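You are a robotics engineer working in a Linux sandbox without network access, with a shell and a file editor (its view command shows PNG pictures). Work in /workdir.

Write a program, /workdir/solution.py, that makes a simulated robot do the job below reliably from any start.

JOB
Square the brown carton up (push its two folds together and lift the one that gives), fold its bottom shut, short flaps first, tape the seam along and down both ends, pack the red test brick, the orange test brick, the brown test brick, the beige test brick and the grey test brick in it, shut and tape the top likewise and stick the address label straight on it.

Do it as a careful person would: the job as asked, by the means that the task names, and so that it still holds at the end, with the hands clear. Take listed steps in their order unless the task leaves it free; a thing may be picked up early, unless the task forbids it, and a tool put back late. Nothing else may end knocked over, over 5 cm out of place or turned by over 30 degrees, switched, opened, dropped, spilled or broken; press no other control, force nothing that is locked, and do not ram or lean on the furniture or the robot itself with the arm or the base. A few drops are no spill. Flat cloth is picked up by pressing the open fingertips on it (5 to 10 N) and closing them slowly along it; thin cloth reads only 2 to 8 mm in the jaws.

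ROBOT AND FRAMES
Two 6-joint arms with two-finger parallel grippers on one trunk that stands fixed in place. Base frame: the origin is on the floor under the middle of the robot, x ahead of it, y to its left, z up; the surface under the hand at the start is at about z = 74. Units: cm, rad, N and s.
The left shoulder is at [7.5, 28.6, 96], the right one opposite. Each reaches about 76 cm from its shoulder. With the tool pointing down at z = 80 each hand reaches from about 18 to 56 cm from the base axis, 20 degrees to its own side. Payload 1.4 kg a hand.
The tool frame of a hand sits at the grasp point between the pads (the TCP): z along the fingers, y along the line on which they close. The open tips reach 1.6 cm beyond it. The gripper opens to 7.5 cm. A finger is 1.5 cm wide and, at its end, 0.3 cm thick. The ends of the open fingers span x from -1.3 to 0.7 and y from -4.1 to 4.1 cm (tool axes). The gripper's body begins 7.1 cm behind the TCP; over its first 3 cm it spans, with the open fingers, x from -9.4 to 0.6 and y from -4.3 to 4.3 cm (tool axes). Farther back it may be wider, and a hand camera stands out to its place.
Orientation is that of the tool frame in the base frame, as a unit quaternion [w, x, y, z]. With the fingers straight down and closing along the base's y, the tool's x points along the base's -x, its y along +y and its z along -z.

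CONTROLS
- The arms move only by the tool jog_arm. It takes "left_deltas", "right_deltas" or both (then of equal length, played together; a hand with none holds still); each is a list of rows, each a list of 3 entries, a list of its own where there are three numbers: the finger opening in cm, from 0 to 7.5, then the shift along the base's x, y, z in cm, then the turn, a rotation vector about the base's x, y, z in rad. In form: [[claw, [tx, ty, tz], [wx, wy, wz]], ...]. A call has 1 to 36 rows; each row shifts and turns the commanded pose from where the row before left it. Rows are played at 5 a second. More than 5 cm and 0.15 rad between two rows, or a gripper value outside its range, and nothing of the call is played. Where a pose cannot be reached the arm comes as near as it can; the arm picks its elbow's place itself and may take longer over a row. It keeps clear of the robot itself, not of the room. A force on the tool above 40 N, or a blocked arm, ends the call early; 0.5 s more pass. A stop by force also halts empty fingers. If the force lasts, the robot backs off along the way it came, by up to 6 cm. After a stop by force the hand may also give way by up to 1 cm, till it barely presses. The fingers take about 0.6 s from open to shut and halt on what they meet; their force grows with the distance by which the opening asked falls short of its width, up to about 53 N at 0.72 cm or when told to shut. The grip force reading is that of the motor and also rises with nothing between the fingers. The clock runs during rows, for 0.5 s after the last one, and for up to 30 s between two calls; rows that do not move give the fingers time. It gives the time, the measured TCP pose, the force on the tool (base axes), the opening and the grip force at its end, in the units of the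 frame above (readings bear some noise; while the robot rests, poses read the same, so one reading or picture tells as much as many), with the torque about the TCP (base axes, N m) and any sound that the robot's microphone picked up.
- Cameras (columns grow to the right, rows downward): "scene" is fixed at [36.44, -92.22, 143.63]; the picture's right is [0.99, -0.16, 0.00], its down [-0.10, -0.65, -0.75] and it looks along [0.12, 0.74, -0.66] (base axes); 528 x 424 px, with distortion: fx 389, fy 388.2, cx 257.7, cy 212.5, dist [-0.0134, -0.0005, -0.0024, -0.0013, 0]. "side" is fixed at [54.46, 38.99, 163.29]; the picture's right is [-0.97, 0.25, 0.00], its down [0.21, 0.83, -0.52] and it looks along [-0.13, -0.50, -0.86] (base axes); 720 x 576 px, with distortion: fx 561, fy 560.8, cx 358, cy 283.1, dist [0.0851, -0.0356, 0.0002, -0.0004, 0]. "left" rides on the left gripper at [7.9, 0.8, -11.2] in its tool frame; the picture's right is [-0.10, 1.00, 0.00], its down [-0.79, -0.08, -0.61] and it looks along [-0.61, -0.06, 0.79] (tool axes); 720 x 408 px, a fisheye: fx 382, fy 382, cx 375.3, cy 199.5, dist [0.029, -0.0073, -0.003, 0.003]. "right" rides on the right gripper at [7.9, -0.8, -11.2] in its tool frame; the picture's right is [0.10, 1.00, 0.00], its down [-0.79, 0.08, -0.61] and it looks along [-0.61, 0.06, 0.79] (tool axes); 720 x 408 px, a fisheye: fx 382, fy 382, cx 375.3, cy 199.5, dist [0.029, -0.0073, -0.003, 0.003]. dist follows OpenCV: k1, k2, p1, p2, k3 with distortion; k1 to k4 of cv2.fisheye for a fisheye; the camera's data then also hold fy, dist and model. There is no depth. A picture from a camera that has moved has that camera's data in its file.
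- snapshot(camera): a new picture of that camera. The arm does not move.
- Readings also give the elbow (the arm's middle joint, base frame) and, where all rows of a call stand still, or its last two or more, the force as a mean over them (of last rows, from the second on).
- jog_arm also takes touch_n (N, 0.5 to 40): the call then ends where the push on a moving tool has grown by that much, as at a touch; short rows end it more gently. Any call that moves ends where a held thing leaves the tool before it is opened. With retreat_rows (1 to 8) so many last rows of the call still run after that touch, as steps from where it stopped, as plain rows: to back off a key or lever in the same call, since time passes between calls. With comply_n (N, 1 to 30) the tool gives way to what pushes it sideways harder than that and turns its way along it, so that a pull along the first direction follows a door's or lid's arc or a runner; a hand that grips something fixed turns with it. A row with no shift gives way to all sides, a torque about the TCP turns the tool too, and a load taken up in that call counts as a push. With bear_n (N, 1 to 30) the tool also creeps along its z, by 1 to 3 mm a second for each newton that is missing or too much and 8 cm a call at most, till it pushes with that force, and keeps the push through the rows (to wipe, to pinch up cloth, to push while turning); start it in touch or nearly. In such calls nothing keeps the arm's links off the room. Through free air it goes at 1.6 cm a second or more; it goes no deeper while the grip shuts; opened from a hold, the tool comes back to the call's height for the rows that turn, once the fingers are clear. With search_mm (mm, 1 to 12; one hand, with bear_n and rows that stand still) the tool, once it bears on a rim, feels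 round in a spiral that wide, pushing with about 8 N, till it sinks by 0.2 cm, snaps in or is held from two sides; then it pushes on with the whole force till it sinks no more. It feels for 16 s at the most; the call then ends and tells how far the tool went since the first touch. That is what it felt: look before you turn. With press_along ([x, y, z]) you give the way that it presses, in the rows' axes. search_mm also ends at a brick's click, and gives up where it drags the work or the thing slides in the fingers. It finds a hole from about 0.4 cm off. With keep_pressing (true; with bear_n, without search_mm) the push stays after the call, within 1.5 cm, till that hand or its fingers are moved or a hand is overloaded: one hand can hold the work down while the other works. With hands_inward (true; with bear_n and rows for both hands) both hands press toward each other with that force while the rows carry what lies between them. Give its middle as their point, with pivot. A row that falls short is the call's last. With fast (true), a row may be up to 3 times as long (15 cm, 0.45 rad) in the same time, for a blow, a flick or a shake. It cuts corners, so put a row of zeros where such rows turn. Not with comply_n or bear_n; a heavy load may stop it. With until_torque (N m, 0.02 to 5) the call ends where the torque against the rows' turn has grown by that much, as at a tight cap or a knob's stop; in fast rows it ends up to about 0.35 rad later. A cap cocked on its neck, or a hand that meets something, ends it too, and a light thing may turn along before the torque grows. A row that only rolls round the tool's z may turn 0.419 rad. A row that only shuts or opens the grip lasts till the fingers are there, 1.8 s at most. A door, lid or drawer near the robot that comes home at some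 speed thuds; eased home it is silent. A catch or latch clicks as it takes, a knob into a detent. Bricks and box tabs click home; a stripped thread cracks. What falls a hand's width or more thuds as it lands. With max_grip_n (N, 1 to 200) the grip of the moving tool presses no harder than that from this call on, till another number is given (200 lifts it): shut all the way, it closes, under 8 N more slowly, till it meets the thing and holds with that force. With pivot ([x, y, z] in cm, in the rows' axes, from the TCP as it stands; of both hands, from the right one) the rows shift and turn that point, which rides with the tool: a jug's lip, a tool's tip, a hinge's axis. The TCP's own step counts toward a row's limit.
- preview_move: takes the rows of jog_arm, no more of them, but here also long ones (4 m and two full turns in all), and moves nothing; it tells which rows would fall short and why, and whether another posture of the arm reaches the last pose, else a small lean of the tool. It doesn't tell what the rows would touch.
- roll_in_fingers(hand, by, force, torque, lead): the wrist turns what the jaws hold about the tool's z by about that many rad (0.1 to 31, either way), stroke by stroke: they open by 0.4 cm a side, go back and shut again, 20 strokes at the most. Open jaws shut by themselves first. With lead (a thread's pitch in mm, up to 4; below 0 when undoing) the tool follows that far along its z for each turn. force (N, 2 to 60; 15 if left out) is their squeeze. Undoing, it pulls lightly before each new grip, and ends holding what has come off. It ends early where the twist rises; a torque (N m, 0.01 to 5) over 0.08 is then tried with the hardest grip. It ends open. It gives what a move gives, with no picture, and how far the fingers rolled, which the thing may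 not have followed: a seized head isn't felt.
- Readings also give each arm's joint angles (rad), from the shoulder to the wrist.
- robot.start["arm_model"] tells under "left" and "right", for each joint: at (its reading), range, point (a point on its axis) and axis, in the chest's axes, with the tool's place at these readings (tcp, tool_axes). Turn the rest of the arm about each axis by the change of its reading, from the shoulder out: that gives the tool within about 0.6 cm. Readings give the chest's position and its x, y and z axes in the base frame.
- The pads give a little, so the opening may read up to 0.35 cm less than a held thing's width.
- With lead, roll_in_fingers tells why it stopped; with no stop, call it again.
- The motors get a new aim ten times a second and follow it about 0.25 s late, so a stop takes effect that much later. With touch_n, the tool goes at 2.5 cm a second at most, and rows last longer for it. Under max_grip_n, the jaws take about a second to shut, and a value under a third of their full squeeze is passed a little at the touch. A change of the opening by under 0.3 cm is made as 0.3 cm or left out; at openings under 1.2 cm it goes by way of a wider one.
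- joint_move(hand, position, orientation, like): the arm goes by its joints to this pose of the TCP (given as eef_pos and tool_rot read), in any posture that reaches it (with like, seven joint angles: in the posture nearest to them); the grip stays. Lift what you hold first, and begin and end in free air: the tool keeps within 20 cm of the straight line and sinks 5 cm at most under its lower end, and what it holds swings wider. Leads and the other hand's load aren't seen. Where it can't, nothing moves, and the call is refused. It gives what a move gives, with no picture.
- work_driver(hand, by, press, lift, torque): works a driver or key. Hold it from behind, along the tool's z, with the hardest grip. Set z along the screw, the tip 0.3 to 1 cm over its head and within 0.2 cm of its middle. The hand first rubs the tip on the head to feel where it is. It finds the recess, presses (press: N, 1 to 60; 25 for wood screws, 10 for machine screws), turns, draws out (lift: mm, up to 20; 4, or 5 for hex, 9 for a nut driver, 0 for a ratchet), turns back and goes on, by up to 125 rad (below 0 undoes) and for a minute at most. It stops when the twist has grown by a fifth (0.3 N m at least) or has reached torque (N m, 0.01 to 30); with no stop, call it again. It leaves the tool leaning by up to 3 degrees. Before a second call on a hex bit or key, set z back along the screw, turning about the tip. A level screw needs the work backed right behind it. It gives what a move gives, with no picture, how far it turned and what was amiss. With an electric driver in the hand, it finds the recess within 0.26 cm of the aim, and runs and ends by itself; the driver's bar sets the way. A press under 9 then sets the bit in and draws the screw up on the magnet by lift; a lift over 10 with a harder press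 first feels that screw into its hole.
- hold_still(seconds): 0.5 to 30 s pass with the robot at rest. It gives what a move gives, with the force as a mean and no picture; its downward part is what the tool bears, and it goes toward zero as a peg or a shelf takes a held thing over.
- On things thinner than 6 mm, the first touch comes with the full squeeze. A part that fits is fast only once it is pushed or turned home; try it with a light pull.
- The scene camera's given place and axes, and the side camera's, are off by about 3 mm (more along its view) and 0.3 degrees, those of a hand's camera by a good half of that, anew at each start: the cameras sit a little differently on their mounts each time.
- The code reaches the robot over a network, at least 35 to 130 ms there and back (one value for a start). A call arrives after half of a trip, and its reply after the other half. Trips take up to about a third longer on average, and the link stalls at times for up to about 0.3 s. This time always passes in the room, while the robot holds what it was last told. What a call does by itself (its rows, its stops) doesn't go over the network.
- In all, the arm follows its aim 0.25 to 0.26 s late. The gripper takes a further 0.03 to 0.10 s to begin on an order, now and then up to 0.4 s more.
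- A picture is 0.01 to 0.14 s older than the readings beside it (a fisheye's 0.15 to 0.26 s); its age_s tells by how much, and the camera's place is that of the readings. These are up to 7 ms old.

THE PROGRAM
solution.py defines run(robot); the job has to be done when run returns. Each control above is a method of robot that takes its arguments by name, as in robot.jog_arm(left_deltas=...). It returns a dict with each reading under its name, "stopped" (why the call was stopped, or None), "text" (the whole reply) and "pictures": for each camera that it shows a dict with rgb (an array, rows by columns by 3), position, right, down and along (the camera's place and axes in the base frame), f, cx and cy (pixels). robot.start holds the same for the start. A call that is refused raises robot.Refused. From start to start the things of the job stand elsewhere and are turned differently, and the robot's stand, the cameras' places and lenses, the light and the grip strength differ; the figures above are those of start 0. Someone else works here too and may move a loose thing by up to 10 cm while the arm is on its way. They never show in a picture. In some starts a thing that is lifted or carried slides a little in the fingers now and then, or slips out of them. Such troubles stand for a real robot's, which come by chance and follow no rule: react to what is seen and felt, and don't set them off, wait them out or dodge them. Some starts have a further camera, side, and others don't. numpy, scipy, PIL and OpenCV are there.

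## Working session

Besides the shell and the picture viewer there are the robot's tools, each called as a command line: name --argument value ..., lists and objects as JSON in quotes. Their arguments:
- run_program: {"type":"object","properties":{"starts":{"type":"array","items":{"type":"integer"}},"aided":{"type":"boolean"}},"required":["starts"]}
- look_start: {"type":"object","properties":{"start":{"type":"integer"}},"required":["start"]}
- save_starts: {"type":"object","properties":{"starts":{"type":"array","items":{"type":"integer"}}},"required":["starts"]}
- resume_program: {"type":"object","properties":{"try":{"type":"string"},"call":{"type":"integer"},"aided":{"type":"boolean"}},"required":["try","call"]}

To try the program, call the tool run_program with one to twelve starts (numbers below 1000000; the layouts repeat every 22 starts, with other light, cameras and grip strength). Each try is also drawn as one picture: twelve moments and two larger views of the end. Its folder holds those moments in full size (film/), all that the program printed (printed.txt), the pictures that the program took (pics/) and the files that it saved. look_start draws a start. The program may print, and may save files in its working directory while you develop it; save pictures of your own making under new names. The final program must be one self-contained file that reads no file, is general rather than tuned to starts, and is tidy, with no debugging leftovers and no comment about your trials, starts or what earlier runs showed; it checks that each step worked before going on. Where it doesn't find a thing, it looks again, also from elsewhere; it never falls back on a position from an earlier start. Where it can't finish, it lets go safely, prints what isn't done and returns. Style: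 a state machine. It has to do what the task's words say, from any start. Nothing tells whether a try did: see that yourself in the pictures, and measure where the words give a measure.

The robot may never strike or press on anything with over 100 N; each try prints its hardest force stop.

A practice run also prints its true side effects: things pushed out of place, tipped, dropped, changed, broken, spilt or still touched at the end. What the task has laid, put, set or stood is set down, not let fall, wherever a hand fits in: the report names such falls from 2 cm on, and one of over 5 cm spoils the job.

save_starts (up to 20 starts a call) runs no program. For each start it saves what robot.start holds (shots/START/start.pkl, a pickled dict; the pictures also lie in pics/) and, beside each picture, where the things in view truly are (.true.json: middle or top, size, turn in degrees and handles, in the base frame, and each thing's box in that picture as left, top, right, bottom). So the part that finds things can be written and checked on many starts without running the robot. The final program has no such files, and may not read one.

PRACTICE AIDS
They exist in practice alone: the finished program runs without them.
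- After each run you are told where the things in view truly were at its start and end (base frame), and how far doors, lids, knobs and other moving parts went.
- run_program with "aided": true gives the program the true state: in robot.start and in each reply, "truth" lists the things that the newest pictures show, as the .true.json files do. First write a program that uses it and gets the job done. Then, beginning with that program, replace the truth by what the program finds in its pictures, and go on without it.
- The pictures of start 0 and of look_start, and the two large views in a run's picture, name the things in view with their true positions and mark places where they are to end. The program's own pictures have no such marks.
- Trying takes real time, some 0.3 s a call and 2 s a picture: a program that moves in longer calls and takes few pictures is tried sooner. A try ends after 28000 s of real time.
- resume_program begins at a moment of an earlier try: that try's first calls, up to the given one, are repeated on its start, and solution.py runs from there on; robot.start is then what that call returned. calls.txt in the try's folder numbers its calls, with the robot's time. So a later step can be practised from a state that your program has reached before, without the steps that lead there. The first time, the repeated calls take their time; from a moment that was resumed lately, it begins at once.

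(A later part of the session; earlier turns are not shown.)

```bash
cd /workdir && cut -c1-220 runs/069*/log.txt
```

```text
   >> start gap 8.8 16 [-0.  2.  9.] tip [0.4 5.7 1.5] None
   >> slid gap 7.8 16 [-0.  5.  7.] tip [0.1 7.9 1.6] None
   >> borne gap 8.8 18 [ 1. -6. 11.] tip [0.1 7.9 1.6] None
   #200 roll [-15.6  -5.8 107. ] -> [ -0.3 -15.5  -6.5] rips 0 true [  0.9 -16.5  -6.9] h 107 axis [ 0.   -0.02] F [-3. 11. -7.] box [0.1 0.9] -0 left [0.1 7.  1.6]
   #201 roll [-13.6  -5.8 107. ] -> [ -0.6 -12.3  -6.2] rips 0 true [ -0.1 -14.3  -6.6] h 109 axis [ 0.01 -0.01] F [ 2. -8. -3.] box [0.  1.7] 1 left [0.2 6.5 1.3]
   >> braced gap 8.5 13 [-0. 12. 12.] tip [-0.   7.9  1.3] None
   #203 roll [-13.6  -5.8 107. ] -> [ -0.5 -12.1  -6.2] rips 0 true [ -0.  -14.2  -6.6] h 109 axis [ 0.   -0.01] F [ 1. -7. -4.] box [0.  1.7] 1 left [0.  6.2 1.3]
   >> 4 gap 8.5 13 [-0. 11. 12.] tip [-0.   7.9  1.3] None
   #204 roll [-13.6  -5.8 107. ] -> [ -0.6 -12.   -6.2] rips 0 true [ -0.1 -14.2  -6.6] h 109 axis [-0.   -0.01] F [ 1. -7. -4.] box [0.  1.7] 1 left [0.  6.2 1.3]
   >> 5.5 gap 8.5 13 [-1. 12. 12.] tip [-0.   7.9  1.3] None
   #205 roll [-13.6  -4.6 107. ] -> [ -0.7 -11.9  -5.2] rips 0 true [ -0.2 -14.3  -5.8] h 108 axis [-0.01 -0.  ] F [ 1. -9. -7.] box [0.  1.7] 1 left [0.  6.2 1.3]
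   >> 6.5 gap 8.5 13 [-0. 11. 12.] tip [-0.   7.9  1.3] None
#206 t473 jog r p[ 54.9 -44.2 106.3] F[ 2. -4. -8.] w2.18 heard: rip
   #206 roll [-13.6  -3.  107. ] -> [ -0.8 -11.8  -3.6] rips 1 true [ -0.4 -14.4  -4.3] h 108 axis [-0.02  0.  ] F [-0. -5. -8.] box [0.  1.7] 1 left [0.  6.2 1.3]
   >> 7.5 gap 8.5 13 [-0. 11. 12.] tip [-0.   7.9  1.3] None
#207 t475 jog r p[ 54.9 -44.1 108.9] F[ 1. -3. -8.] w2.18 heard: rip
   #207 roll [-13.6  -0.5 107. ] -> [ -0.8 -11.8  -1. ] rips 1 true [ -0.3 -14.2  -1.6] h 108 axis [-0.02 -0.  ] F [-1. -3. -8.] box [0.  1.7] 1 left [0.  6.2 1.3]
   >> 7.5 gap 8.5 13 [-1. 11. 13.] tip [-0.   7.9  1.3] None
```

```bash
cd /workdir && cat src/z_job.py src/f_gun.py; sed -n 80,150p src/e_job.py
```

```text
class Job(Labelling):
    """The state machine. A state that works out leads to the one that it returns, or else to the next in NEXT."""

    NEXT = {"survey": "clear_gun", "clear_gun": "slide_carton", "slide_carton": "open_carton", "open_carton": "square",
            "square": "stand_up", "stand_up": "stage_gun", "stage_gun": "crease_flaps", "crease_flaps": "short_flaps",
            "short_flaps": "long_flaps", "long_flaps": "tape", "tape": "stow_gun", "lay_over": "stand_upright",
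            "stand_upright": "pack", "set_brick": "pack", "put_brick": "pack", "fetch_label": "stick_label",
            "stick_label": "rub_label", "rub_label": "return_gun", "return_gun": "done"}
    MOST_FAILURES = 7

    def back_off(self):
        """Takes the load off the hands and draws empty ones back from whatever they are at."""
        rig = self.rig
        for hand in HANDS:
            pose = rig.pose(hand)
            if self.loads[hand] or (self.holding and hand == "left"):
                continue
            if rig.aim[hand].gap(pose)[0] > 1.5 or clearance(self.balls(hand, pose), self.surroundings()) < 2:
                rig.move(**{hand: pose}, speed=2, claws={hand: max(rig.claw[hand], 2.5)})
                rig.move(**{hand: (pose * Pose(-4 * Z)).shifted(3 * Z)}, speed=1.5)

    def look_round(self, **views):
        """Pictures from all cameras, with the hands named a little farther from their poses at each new attempt."""
        for hand, pose in views.items():
            self.travel(hand, pose.shifted(vec(-2, 0, 1.5) * (self.tries % 4)), None if self.loads[hand] else OPEN)
        self.rig.wait(0.5)
        return self.eyes.shoot(*self.eyes.errors)

    def seek_gun(self):
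        """Looks for the gun all over its side of the table, then goes back to the step that needed it."""
        found = self.find_gun(self.look_round(right=VIEWS[0][1].shifted(vec(3, -4, 2))), 180)
        if not found:
            raise Setback("the tape gun was not found")
        self.gun = found
        return self.broken_off

    def seek_bricks(self):
        """Looks for the bricks that are not yet packed on the table, and for those that are not there in the carton."""
        shots = self.look_round(left=VIEWS[self.tries % 2][0], right=Pose((40, -22, 104), plumb(25, 10)))
        shots += self.look_round(left=VIEWS[2][0], right=VIEW_CARTON["right"])
        self.bricks = {}
        self.find_bricks(shots)
        for colour in set(BRICK_COLOURS) - {*self.bricks, *self.packed}:
            fallen = Thing(partial(brick_shape, colour), (*self.carton.numbers[:2], 0))
            if not self.eyes.best([fallen], shots, 9, 90, 1.0, self.carton.parts()).sure(20, 0.4):
                raise Setback(f"the {colour} brick was not found")
            self.packed[colour] = self.packing_grips()[0][-1]
        return "pack"

    def seek_label(self):
        """Looks for the label on its feeder, and else on the carton."""
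        shots = self.look_round(left=VIEW_CARTON["left"].shifted(12 * Y), right=VIEW_CARTON["right"])
        found = self.find_label(shots)
        if found:
            self.label = found
            return "fetch_label"
        if self.eyes.best([Thing(stuck_label, self.carton.numbers[:3] + (0, 0, 90))], shots, 10, 30).sure(40):
            return "return_gun"
        raise Setback("the label was not found")

    def seek_carton(self):
        """Finds where the carton is and which way up, and picks the step that goes on from there."""
        was, here = self.broken_off, self.carton.numbers[:3]
        self.holding = False
        self.back_off()
        shots = self.look_round(**VIEW_CARTON)
        if was in ("slide_carton", "open_carton", "square", "stand_up"):
            guesses = {state: Thing(tube_shape, (*here, angle), (20,), hinges=[3])
                       for state, angle in (("slide_carton", 2), ("square", 40), ("stand_up", 85))}
            guesses.update({"stage_gun": standing(False, here, SPREAD)} if was == "stand_up" else {})
        elif was in ("lay_over", "stand_upright"):
            guesses = {"lay_over": standing(False, here, SHUT), "stand_upright": Thing(lying_shape, (*here, 90), (1,)),
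                       "pack": standing(True, here, SPREAD)}
        else:
            guesses = {"long_flaps" if was == "tape" else was: standing(self.upright, here, self.carton.numbers[4:])}
        found = [state for state, thing in guesses.items() if self.eyes.refind(thing, shots, 100, wide=15)]
        if not found:
            raise Setback("the carton was not found")
        state = max(found, key=lambda state: guesses[state].matched ** 2 / guesses[state].seen)
        self.carton, self.upright = guesses[state], self.upright or state == "pack"
        if self.carton.shape is tube_shape:
            angle = self.carton.numbers[3]
            return "slide_carton" if angle < 8 else "square" if angle < 74 else "stand_up"
        return state

    def work(self, state="survey"):
        """Runs the states till the job is done or one of them has failed too often. Gives the last state."""
        while state != "done" and self.failures[state] < self.MOST_FAILURES:
            self.visits[state] += 1
            self.note("== %s t%.0f" % (state, self.rig.last["time"]), plain=True)
            self.tries = self.failures[state]
            try:
                state = getattr(self, state)() or self.NEXT[state]
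            except Setback as setback:
                print(f"{state}: {setback}")
                self.failures[state] += 1
                if not state.startswith(("seek", "shift")):
                    self.broken_off = state
                state = setback.state or state
                with suppress(Setback):
                    self.back_off()
            if self.note("next", state=state): return state
        return state

    def leave(self):
        """Sets down what the hands still hold and takes them clear of everything."""
        self.holding = False
        with suppress(Setback):
            self.back_off()
        with suppress(Setback):
            if self.gun_grip:
                self.lay_gun(self.gun.numbers)
        for hand in HANDS:
            with suppress(Setback):
                if self.loads[hand] and self.rig.width(hand) > 2.8:
                    self.errand = self.errand[0], hand, self.bricks[self.errand[0]].numbers
                    self.set_brick()
                self.travel(hand, REST[hand], None if self.loads[hand] else OPEN)

    def report(self, state):
        steps = {"squaring the carton up": self.visits["stage_gun"], "shutting and taping the bottom": self.seams > 0,
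                 **{f"packing the {colour} brick": colour in self.packed for colour in BRICK_COLOURS},
                 "shutting and taping the top": self.seams > 1, "sticking the label on": self.visits["return_gun"],
                 "putting the tape gun back": state == "done" or self.gun_home is None}
        left = [step for step, done in steps.items() if not done]
        print(f"Gave up at {state}. Not done: {', '.join(left)}." if left else "The carton is packed, taped and labelled.")


GUN_WEIGHT = 5.0
WORK = Pose((-19.3, 3.2, -0.4), frame(turn(Y, -15) @ -Z, X))  # the grip for taping, with the camera towards the roller
CARRY = [Pose((-20.3, 3.2, -0.4), frame(turn(Y, -tilt) @ -Z, -X)) for tilt in (20, 30, 42)]  # grips for moving the gun
PARKING = ((43, -60, 30), (41, -66, 20), (48, -72, 0), (48, -78, -10))  # the first two suit both kinds of grip


class Gun(Bench):
    """Picking the tape gun up and laying it down, always with the right hand."""

    def with_gun(self, gun):
        """The command under which the hand carries the gun at a pose."""
        return ARMS["right"].lean(gun * self.gun_grip, GUN_WEIGHT * Z, gun(BALANCE))

    def holds_gun(self):
        return 1.6 < self.rig.width("right") < 3.4 and self.rig.claw["right"] == 0

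    def reach(self, grip, *places):
        """The least margin of the arm's joints for a grip on the gun lying at these places."""
        return ARMS["right"].margin(*((gun_lying(*place) * grip).shifted(rise * Z) for place in places for rise in (0, 7)))

    def take_gun(self, grip, rise=3.0):
        rig = self.rig

        def hold():
            return gun_lying(*self.gun.numbers) * grip

        if not self.approach("right", self.gun, lambda: hold().shifted(7 * Z), 6):
            raise Setback("the tape gun was not where it had been", "seek_gun")
        if self.gun_home is None:
            self.gun_home = self.gun.numbers.copy()
        rig.move(right=[hold().shifted(3.5 * Z), hold()], speed=1.5, rest=2)
        rig.grip("right", 0)
        self.gun_grip, lying = grip, gun_lying(*self.gun.numbers)
        self.loads["right"] = [(grip.inv() * pose, prism) for pose, prism in GUN]
        if self.holds_gun():
            rig.move(right=[self.with_gun(lying), self.with_gun(lying.shifted(rise * Z))], speed=1)
        self.check_gun()

    def check_gun(self):
        if not self.holds_gun():
            self.rig.grip("right", 6)
            self.gun_grip, self.loads["right"] = None, []
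            self.rig.move(right=self.rig.aim["right"].shifted(8 * Z))
            raise Setback("the tape gun is not in the hand", "seek_gun")

    def lay_gun(self, place):
        rig, lying = self.rig, gun_lying(*place)
        self.travel("right", self.with_gun(lying.shifted(3 * Z)))
        self.check_gun()
        rig.settle(right=lying.shifted(3 * Z) * self.gun_grip)
        rig.move(right=[self.with_gun(lying.shifted(0.3 * Z)), lying * self.gun_grip], speed=0.7, rest=2)
        rig.grip("right", 6)
        self.gun_grip, self.loads["right"] = None, []
        rig.move(right=rig.aim["right"].shifted(7 * Z), speed=2, rest=2)
        self.gun.numbers = vec(*place)
        if not self.look(self.gun, "right"):
            raise Setback("the tape gun is not where it was laid", "seek_gun")

    def move_gun(self, place):
        if not self.gun_grip:
            self.take_gun(max(CARRY, key=lambda grip: min(self.reach(grip, self.gun.numbers, place), 20)))
        self.lay_gun(place)

    def return_gun(self):
        """Lays the gun back where it lay at first, or just beside that place if the carton now stands too near."""
        blocks = blocks_of(self.carton.parts())

        def merit(place):
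            hands = [arm_balls("right", gun_lying(*place) * grip, 6) for grip in CARRY]
            room = clearance(np.vstack([body_points(gun_shape(place)), *hands]), blocks)
            return min(room, 1.5) - np.linalg.norm((place - self.gun_home) * (0.4, 0.4, 0.07))

        place = max((self.gun_home + (x, y, yaw) for x in (0, -1.5, 1.5) for y in (0, -1.5, -3) for yaw in (0, 8, 16)), key=merit)
        self.note("gun home %s %.1f" % (place - self.gun_home, merit(place)))
        self.move_gun(place)
        if np.greater(gun_lying(*self.gun.numbers).gap(gun_lying(*place)), (2.5, 12)).any():
            raise Setback("the tape gun is not back at its place")
        if not self.gun or not self.label or len(self.bricks) < len(BRICK_COLOURS):
            raise Setback("not everything was found")

    def obstacles(self, *but):
        """Blocks for the bricks on the table and the label feeder."""
        blocks = [Block(on_table(t.numbers, BRICK[2] / 2), BRICK) for colour, t in self.bricks.items() if colour not in but]
        return blocks + [Block(on_table(self.label.numbers, FEEDER[2] / 2) * Pose(2.6 * X), FEEDER)]

    def surroundings(self):
        """Blocks for all that a hand has to keep clear of."""
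        gun = [] if self.gun_grip else blocks_of(self.gun.parts()[:2] + self.gun.parts()[3:])
        return ROOM + self.obstacles() + gun + blocks_of(self.carton.parts())

    def balls(self, hand, pose, claw=None):
        """Spheres that fill an arm and what it holds."""
        balls = arm_balls(hand, pose, self.rig.claw[hand] if claw is None else claw)
        if self.loads[hand]:
            balls = np.vstack([balls, body_points([(pose * place, prism) for place, prism in self.loads[hand]])])
        return balls

    def travel(self, hand, goal, claw=None):
        """Takes a hand to a pose by the plainest route that keeps clear of the things and of the other arm."""
        rig, blocks, start = self.rig, self.surroundings(), self.rig.aim[hand]
        claw = rig.claw[hand] if claw is None else claw
        others = self.balls(other(hand), rig.aim[other(hand)])

        @lru_cache(maxsize=None)
        def room(a, b):
            poses = ARMS[hand].swing(a, b)
            sweep = [self.balls(hand, pose, claw) for pose in poses]
            return min(clearance(np.vstack(sweep), blocks), min(apart(balls, others) for balls in sweep[::-2]) - 2, ease(hand, *poses[::-2]) / 5 + 1)

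        leaving, arriving = ([[], [end.shifted(6 * Z)], [end.shifted(13 * Z)], [(end * Pose(-7 * Z)).shifted(4 * Z)]] for end in (start, goal))
        routes = [a + via + b + [goal] for via in ([], [REST[hand]]) for a in leaving for b in arriving]
        enough, best = min(2.5, room(goal, goal) - 0.2), (-np.inf, None)
        for route in sorted(routes, key=len):
            gap = min(room(a, b) for a, b in zip([start] + route, route))
            if gap > best[0] + 0.2:
                best = (gap, route)
            if gap >= enough:
                break
        self.note("travel %s %.1f via %d" % (hand, best[0], len(best[1]) - 1), quiet=best[0] >= 1.5)
        if not rig.glide(claws={hand: claw}, **{hand: best[1]}) and rig.aim[hand].gap(ARMS[hand].nearest(goal))[0] > 2:
            raise Setback(f"the {hand} arm did not get through")

    def look(self, thing, *cameras, count=40, **options):
        """Fits a thing to new pictures from the cameras named, and if they don't show it, from all cameras."""
        shots = self.eyes.shoot(*cameras)
        if self.eyes.refind(thing, shots, count, **options):
            return True
        shots += self.eyes.shoot(*(name for name in self.eyes.errors if name not in cameras))
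        return self.eyes.refind(thing, shots, count, **options)

    def approach(self, hand, thing, hover, claw, cameras=None, **options):
        """Takes a hand to its pose by a thing, hover(), and follows the thing if it is seen to lie elsewhere."""
        for _ in range(4):
            pose = hover()
            self.travel(hand, pose, claw)
            self.rig.settle(**{hand: pose})
            if not self.look(thing, *(cameras or [hand]), **options):
                return False
            distance, angle = pose.gap(hover())
            if distance < 1.5 and angle < 8:
                return True
        return False
```

```bash
cd /workdir && cat src/j_pack.py src/k_label.py
```

```text
def lying_shape(numbers):
    """The carton on its side, with its bottom taped and its open top towards the robot."""
    return carton(on_table(numbers) * LYING, SPREAD, SHUT, numbers[3])


def brick_at(numbers):
    return on_table(numbers, BRICK[2] / 2)


def brick_grip(side, lean, offset, skew=0.0, tilt=0.0):
    """The tool in a brick's frame: the camera towards one end (side), the fingers leaning that way and set off along it.

    skew and tilt turn the jaws out of line with the brick, which comes into line as they close."""
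    return level((0, 0, 0), 90 - 90 * side) * tip(turn(Z, skew) @ turn(X, tilt) @ turn(Y, -lean) @ frame(-Z, X), (offset, 0, -0.3))


def held_brick(colour, pose, numbers):
    return brick(pose * nudge(numbers), colour)


HOVER = 6.5
WATCH = Pose((32, 44, 104), heading(-35, 30))  # where the left hand waits while the right one packs
# The bricks lie in one layer, in two rows. A row has its place along the seam and the lean and offset of the grip that
# fits in there. Each of its slots has a place across the seam, the place that the brick is pushed to, and the hand's tilt.
ROWS = ((-6.0, (-18, 2.0), ((5.1, 5.1, 22), (-0.4, 1.2, 4), (-4.3, -4.3, -9))),
        (4.2, (4, -2.4), ((4.0, 4.0, 22), (-2.4, -2.4, 0))))


class Packing(Taping):
    """Turning the carton upright and putting the bricks in it."""

    def lay_over(self):
        """The fingertips squeeze the end walls near an upper corner; lifted there, the carton swings on to its side."""
        rig, y = self.rig, self.work_place[1]

        def tips(axis, left, right, squeeze=9.0, gap=0.0):
            poses = {"right": (-1, heading(*right) @ turn(Z, 30)), "left": (1, heading(*left) @ turn(Z, 20))}
            return {hand: ARMS[hand].lean(axis * tip(R, (0, side * (LENGTH / 2 + 0.55 + gap), 0)), axis.R @ vec(0, -side * squeeze, 0.07 * squeeze))
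                    for hand, (side, R) in poses.items()}

        def start(squeeze, gap=0.0):
            return tips(self.box * Pose((-6.5, 0, -5)), (-115, 20), (20, 22), squeeze, gap)

        def move(*steps, speed):
            return rig.move(**{hand: [step[hand] for step in steps] for hand in HANDS}, speed=speed, spin=3, rest=2)

        self.carton.numbers[3:] = 90
        self.ready({"left": OPEN, "right": OPEN}, lambda: VIEW_CARTON)
        for hand, pose in start(0, 3).items():
            self.travel(hand, pose, 0)
        rig.settle(**start(0, 3))
        move(start(0), start(9), speed=0.7)
        span = np.linalg.norm(rig.pose("left")(TIP) - rig.pose("right")(TIP))
        self.note("squeezed %.1f" % span, ["scene"])
        if abs(span - LENGTH - 1) > 2.5:
            raise Setback("the carton is not between the fingertips", "seek_carton")
        end = level((46, y - 1, TABLE + WIDTH - 2.4), 6), (-90, 18), (40, 28)
        move(tips(level((38.5, y - 2, TABLE + 15), 8), (-100, 18), (35, 26)), tips(level((40, y - 2, TABLE + 22), 6), (-90, 18), (34, 35)), speed=1)
        self.note("lifted", ["scene"])
        move(tips(level((43.5, y - 1.5, TABLE + 21.5), 6), (-90, 18), (34, 35)), tips(*end), speed=0.7)
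        self.note("lowered", ["scene"])
        move(tips(*end, 0), tips(*end, 0, 3), speed=1)
        self.carton = Thing(lying_shape, (46, y - 1, 6, 90), (1,))
        self.travel("left", VIEW_CARTON["left"], OPEN)
        if not self.look(self.carton, "left", "scene", count=60):
            raise Setback("the carton does not lie on its side", "seek_carton")

    def stand_upright(self):
        self.tip_up(WALL / 2 + BOARD, 5)
        self.carton, self.upright = standing(True, self.work_place, SPREAD), True
        self.inspect()

    def comfort(self, hand, pose, blocks):
        """1 where a hand has reach and room to spare for a brick, and below 0 where it has not enough."""
        margin = ARMS[hand].margin(pose, pose.shifted(HOVER * Z))
        if margin < 4:
            return margin / 8 - 1
        balls = arm_balls(hand, pose, 6.5)
        return min(margin / 8, ease(hand, pose) / 8, clearance(balls, blocks) / 1.2, clearance(balls[balls[:, 3] > 0.7], ROOM) / 1.2, 1)

    def choose(self, place, blocks, ways):
        """Of the ways to take a brick (cost, hand, grip's numbers, ...), the best one and its merit."""
        best = (-np.inf, None)
        for cost, hand, grip, *rest in sorted(ways, key=lambda way: way[0]):
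            if 1 - cost <= best[0]:
                break
            merit = self.comfort(hand, brick_at(place) * brick_grip(*grip), blocks) - cost
            best = max(best, (merit, (hand, grip, *rest)), key=lambda way: way[0])
        return best

    def packing_grips(self):
        """The ways in which the right hand can take a brick so that it goes into a row that is not yet full."""
        return [(abs(skew) / 60 + abs(more) / 30, "right", (side, lean + more, offset, skew), row)
                for row, (_, (lean, offset), slots) in enumerate(ROWS) if list(self.packed.values()).count(row) < len(slots)
                for side in (1, -1) for skew in (0, 12, -12) for more in (0, 6, -6)]

    def pick_brick(self, colour, hand, grip):
        rig, thing = self.rig, self.bricks[colour]
        claw = min(OPEN, 6.5 + np.abs(grip[3:]).sum() / 20)
        before = brick_at(thing.numbers)
        self.travel(hand, (before * brick_grip(*grip)).shifted(HOVER * Z), claw)
        rig.settle(**{hand: (before * brick_grip(*grip)).shifted(HOVER * Z)})
        rest = [other for other in self.bricks.values() if other is not thing]
        found = self.look(thing, hand, wide=18, others=self.carton.parts() + [part for other in rest for part in other.parts()])
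        if not found or any(np.linalg.norm(other.numbers[:2] - thing.numbers[:2]) < 3.5 for other in rest):
            raise Setback(f"the {colour} brick was not where it had been", "seek_bricks")
        if np.greater(before.gap(brick_at(thing.numbers)), (2, 12)).any():
            raise Setback(f"the {colour} brick has been moved")
        pose = brick_at(thing.numbers) * brick_grip(*grip)
        rig.move(**{hand: [pose.shifted(3.5 * Z), pose]}, speed=1.2, rest=2)
        rig.grip(hand, 0)
        self.loads[hand], self.brick_grip = brick(brick_grip(*grip[:3]).inv(), colour), grip[:3]
        if rig.width(hand) > 2.8:
            rig.move(**{hand: pose.shifted(4.5 * Z)}, speed=1.5)
        self.note("picked %s w%.2f" % (colour, rig.width(hand)))
        self.check_brick(hand)

    def check_brick(self, hand):
        if not 2.8 < self.rig.width(hand) < 5.2 or "left the tool" in self.rig.last["text"]:
            self.rig.grip(hand, 6.5)
            self.loads[hand] = []
            raise Setback("the brick is not in the hand", "seek_bricks")

    def pass_brick(self, colour, blocks):
        """Picks a brick up, to be set down where the right hand can take it for packing."""
        thing = self.bricks[colour]
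        ways = [(abs(lean) / 150 + abs(offset) / 20 + abs(skew) / 60 + abs(tilt) / 45 + self.tries % 3 * (side == 1) / 10, hand, (side, lean, offset, skew, tilt))
                for hand in HANDS for side in (1, -1) for lean in (0, 15, -15, 30, -30, -45) for offset in (0, 2.2, -2.2)
                for skew in (0, 14, -14, 28, -28) for tilt in (0, 8, -8, 16, -16, 24, -24)]
        merit, (hand, grip) = self.choose(thing.numbers, blocks, ways)
        best = (-np.inf, None)
        for x, y in sorted(itertools.product(range(35, 54, 3), range(-9, 16, 3)), key=lambda p: math.hypot(p[0] - 40, p[1] - 1)):
            for yaw in sorted(range(0, 360, 20), key=lambda a: abs(wrap(a - thing.numbers[2]))):
                points = body_points(brick_shape(colour, (x, y, yaw))[:1])
                worth = min(points[:, 0].min() - 32.5, self.comfort(hand, brick_at((x, y, yaw)) * brick_grip(*grip[:3]), blocks))
                if worth > best[0]:
                    worth = min(worth, clearance(points, blocks) / 2.5, self.choose((x, y, yaw), blocks, self.packing_grips())[0])
                    best = max(best, (worth, vec(x, y, yaw)), key=lambda spot: spot[0])
            if best[0] > 0.9:
                break
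        self.note("pass %s %s %s %.2f to %s %.2f" % (colour, hand, grip, merit, best[1], best[0]))
        self.pick_brick(colour, hand, grip)
        self.errand = colour, hand, best[1]

    def set_brick(self):
        """Sets the brick that is being passed down on the table."""
        rig, (colour, hand, place) = self.rig, self.errand
        pose = brick_at(place) * brick_grip(*self.brick_grip)
        self.check_brick(hand)
        self.travel(hand, pose.shifted(4.5 * Z))
        self.check_brick(hand)
        rig.settle(**{hand: pose.shifted(4.5 * Z)})
        rig.move(**{hand: pose.shifted(1.2 * Z)}, speed=1.2, rest=0)
        rig.move(**{hand: pose.shifted(-0.3 * Z)}, speed=0.4, rest=2)
        rig.grip(hand, 6.5)
        self.loads[hand], self.bricks[colour].numbers = [], place.copy()
        self.visits[colour] += 1
        rig.move(**{hand: pose.shifted(HOVER * Z)}, speed=2)

    def put_brick(self):
        """Lowers the brick in the right hand between the open flaps and sets it on the carton's floor."""
        rig, (colour, row) = self.rig, self.errand
        along, (lean, offset), slots = ROWS[row]
        across, pushed, tilt = slots[list(self.packed.values()).count(row)]
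        grip = brick_grip(1, lean, offset)

        def lying(across, along, height, tilt):
            edge = BRICK[1] / 2 * abs(math.sin(math.radians(tilt)))
            return self.box * Pose((across, along, BOARD - WALL + BRICK[2] / 2 + height + 0.85 * edge), turn(Y, -tilt) @ turn(Z, 90))

        def way_in():
            return [lying(1, along / 3, 20.5, 22) * grip, lying(across / 3, along * 0.6, 12, 6 + tilt / 3) * grip,
                    lying(across * 0.8, along * 0.9, 7, tilt) * grip, lying(across, along, 4, tilt) * grip]

        for _ in range(3):
            before = self.box
            self.check_brick("right")
            self.travel("right", way_in()[0])
            self.check_brick("right")
            rig.settle(right=way_in()[0])
            held = Thing(partial(held_brick, colour, rig.pose("right") * grip.inv()), np.zeros(6), (1, 0.2, 0.7, 3, 8, 3))
            shots = self.eyes.shoot("right", "scene")
            self.eyes.fit([held], shots[:1], (1.5, 1.0, 0.6, 0.3))
            if self.eyes.refind(self.carton, shots, 60, held.parts(), unfold=False) and np.less(before.gap(self.box), (2, 7)).all():
                break
        else:
            raise Setback("the carton was not where it had been", "seek_carton")
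        self.note("held %s %d/%d" % (held.numbers, held.matched, held.seen))
        along -= np.clip(held.numbers[0], -1.2, 1.2) / 2 if held.sure(20) else 0
        rig.move(right=way_in()[1:], speed=2, spin=4, rest=0)
        self.check_brick("right")
        rig.move(right=[lying(across, along, 1, tilt) * grip], speed=1, rest=0)
        rig.move(right=[lying(place, along, 0, tilt) * grip for place in (across, pushed)], speed=0.4, rest=2)
        self.note("down %s" % (self.box.inv() * rig.pose("right") * grip.inv()).p.round(1), ["right"])
        rig.grip("right", 5.3)
        self.loads["right"], self.packed[colour] = [], row
        del self.bricks[colour]
        rig.move(right=rig.aim["right"] * Pose(-3 * Z), speed=1, rest=0)
        rig.move(right=way_in()[-2::-1], speed=2.5)

    def pack(self):
        """Picks up the next brick, for the carton or for a place from which it can be packed."""
        colour = next((colour for colour in BRICK_COLOURS if colour not in self.packed), None)
        if colour is None:
            return "short_flaps"
        if self.astray() and self.visits["shift_carton"] < 4:
            raise Setback("the carton has been moved", "shift_carton")
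        blocks = self.obstacles(colour) + blocks_of(self.carton.parts())
        merit, (_, grip, row) = self.choose(self.bricks[colour].numbers, blocks, self.packing_grips())
        if merit < 0.55 - 0.25 * self.visits[colour]:
            self.travel("right", VIEW_CARTON["right"], OPEN)
            self.pass_brick(colour, blocks)
            return "set_brick"
        self.note("pack %s %s row %d %.2f" % (colour, grip, row, merit))
        self.travel("left", WATCH, OPEN)
        self.pick_brick(colour, "right", grip)
        self.errand = colour, row
        return "put_brick"


LABEL_LENGTH, BITE = 11.4, 1.4  # BITE is how far the fingertips take the label's free edge
LABEL_ACROSS = 4.2  # the label's middle from the seam


def label_grip(side, skew, aside, dip=0.0, rise=0.0):
    """The tool in the label's frame, with one finger under its near edge; side is where the camera goes."""
    return tip(heading(skew, dip, side * (turn(Z, skew) @ Y)), (BITE - LABEL_LENGTH / 2, aside, rise))


def held_label(hand, grip, numbers):
    """The label in the fingers: slid and turned in their plane by three numbers, and drooping by a fourth."""
    edge = hand * label_grip(*grip).inv() * level((BITE - LABEL_LENGTH / 2, grip[2], 0), grip[1]) * Pose(R=turn(Y, numbers[3]))
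    return [(edge * level((numbers[0], numbers[1], 0), numbers[2] - grip[1]) * Pose((LABEL_LENGTH / 2 - BITE, -grip[2], 0)), LABEL)]


def stuck_label(numbers):
    return [(on_table(numbers, WALL + 2 * BOARD), LABEL)]


class Labelling(Packing):
    """The left hand peels the label off its feeder and lays it on the carton, and the right one rubs it down."""

    def label_place(self, along):
        """The label's frame on the far top flap, with its pinched end to the left."""
        return self.box * level((LABEL_ACROSS, along, BOARD), -90)

    def label_way(self):
        """The grip with which the left hand can both peel the label and lay it, and where along the seam it goes."""
        feeder, blocks = on_table(self.label.numbers, LABEL_HEIGHT), self.surroundings()

        def merit(way):
            *grip, along = way
            pinch, laid = feeder * label_grip(*grip, 18), self.label_place(along) * label_grip(*grip, 22, 0.8)
            poses = pinch, pinch * Pose(-4 * Z), pinch.shifted(feeder.R @ vec(-9.5, 0, 3)), laid, laid.shifted(7 * Z)
            worth = ARMS["left"].margin(*poses) / 10
            if worth > 0:
                balls = np.vstack([arm_balls("left", pose, 3)[-40:] for pose in poses[:3]])
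                worth = min(worth, ease("left", *poses) / 8, clearance(balls, blocks) / 1.5, 1)
            return 2 * worth - abs(grip[1]) / 100 - abs(grip[2]) / 25 - along / 20

        way = max(((side, skew, aside, along) for side in (1, -1) for skew in range(-60, 31, 10)
                   for aside in (0, -2.3 * np.sign(skew)) for along in (0, 2, 4)), key=merit)
        self.note("label way %s %.2f" % (np.round(way, 1), merit(way)))
        return way[:3], way[3]

    def fetch_label(self):
        rig = self.rig
        self.ready({"left": OPEN, "right": OPEN}, lambda: VIEW_CARTON)
        self.label_grip, self.label_along = grip, _ = self.label_way()

        def pinch():
            return on_table(self.label.numbers, LABEL_HEIGHT) * label_grip(*grip, 18)

        if not self.approach("left", self.label, lambda: (pinch() * Pose(-6 * Z)).shifted(2.5 * Z), 3.2, cameras=("left", "scene")):
            raise Setback("the label was not where it had been", "seek_label")
        rig.move(left=pinch() * Pose(-3 * Z), speed=1)
        rig.settle(left=pinch() * Pose(-3 * Z))
        rig.move(left=pinch(), speed=0.6, rest=2)
        self.note("at label", ["left"])
        rig.grip("left", 0)
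        back = -on_table(self.label.numbers).R[:, 0]
        rig.move(left=[pinch().shifted(far * back + rise * Z) for far, rise in ((2.5, 0.4), (9.5, 3), (11, 9))], speed=0.7, rest=3)
        self.loads["left"] = held_label(Pose(), grip, (0, 0, 0, 15))
        if not self.find_held_label():
            rig.grip("left", 3.2)
            self.loads["left"] = []
            raise Setback("the label is not in the fingers", "seek_label")

    def find_held_label(self):
        """How the label sits in the left hand, or None if it isn't there."""
        label = Thing(partial(held_label, self.rig.pose("left"), self.label_grip), (0, 0, 0, 15), (0.7, 0.7, 5, 10))
        self.eyes.fit([label], self.eyes.shoot("scene", *HANDS), (2.5, 1.8, 1.2, 0.8, 0.5, 0.3))
        self.note("held label %s %d/%d" % (label.numbers, label.matched, label.seen))
        return label if label.sure(20, 0.35) else None

    def rubber(self, across, along, height=0.0, push=0.0):
        """The right fingertips on the label, at a place from its middle."""
        return self.at("right", heading(20, 58), (LABEL_ACROSS + across, self.label_along + along, BOARD + height), (0, 0, -push))

    def stick_label(self):
        """Lets the label's drooping end touch first and lays the rest down; the right hand holds it while the left lets go."""
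        rig, slid = self.rig, np.zeros(3)

        def laid(height, short=0.0, dip=22):
            off = level((BITE - LABEL_LENGTH / 2, self.label_grip[2], 0), self.label_grip[1])
            place = self.label_place(self.label_along) * (off * level((*slid[:2], 0), slid[2]) * off.inv()).inv()
            return place * Pose(short * X) * label_grip(*self.label_grip, dip, height)

        for _ in range(2):
            self.ready({"left": 0, "right": OPEN}, lambda: {"left": laid(9, 1.5, 12), "right": VIEW_CARTON["right"]})
            label = self.find_held_label()
            if not label:
                self.loads["left"] = []
                raise Setback("the label has been lost", "seek_label")
            if np.abs((label.numbers[:3] - slid) / (1, 1, 4)).max() < 1:
                break
            slid = label.numbers[:3]
        slid = label.numbers[:3]
        rig.move(left=[laid(6.5, 1.2, 12), laid(3.5, 0.5, 16), laid(0.9)], speed=0.5, spin=3, rest=2)
        self.note("laid", ["scene", "left"])
        self.loads["left"] = []
        self.travel("right", self.rubber(0, -3.8, 4), 0)
        rig.move(right=[self.rubber(0, -3.8, 0.8), self.rubber(0, -3.8, push=6), self.rubber(0, -2, push=6)], speed=0.6, rest=2)
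        rig.grip("left", 1.5)
        self.note("opened", ["scene"])
        rig.move(left=[laid(0.9, -3), laid(4, -8)], speed=0.7)
        self.note("left off", ["scene"])
        self.travel("left", WATCH, OPEN)

    def rub_label(self):
        """Strokes the label down along its middle and both its sides, then looks whether it lies straight."""
        rig = self.rig
        for across, start in ((0, -2), (-2.6, -2), (2.6, -2)):
            rig.move(right=[self.rubber(across, start, 1), self.rubber(across, start, push=6)], speed=1)
            rig.move(right=[self.rubber(across, along, push=6) for along in (-4.9, 5)], speed=0.8, rest=2)
            rig.move(right=self.rubber(across, 5, 1.5), speed=1.5)
        self.inspect()
        place = self.label_place(self.label_along)
        label = Thing(stuck_label, (*place.p[:2], yaw_of(place)))
        if not self.look(label, "scene", *HANDS, wide=5):
            raise Setback("the label is not seen on the carton", "seek_label")
        self.note("label on top %s" % np.round([*self.box.inv()(on_table(label.numbers).p)[:2], wrap(label.numbers[2] - yaw_of(place), 180)], 1))
```

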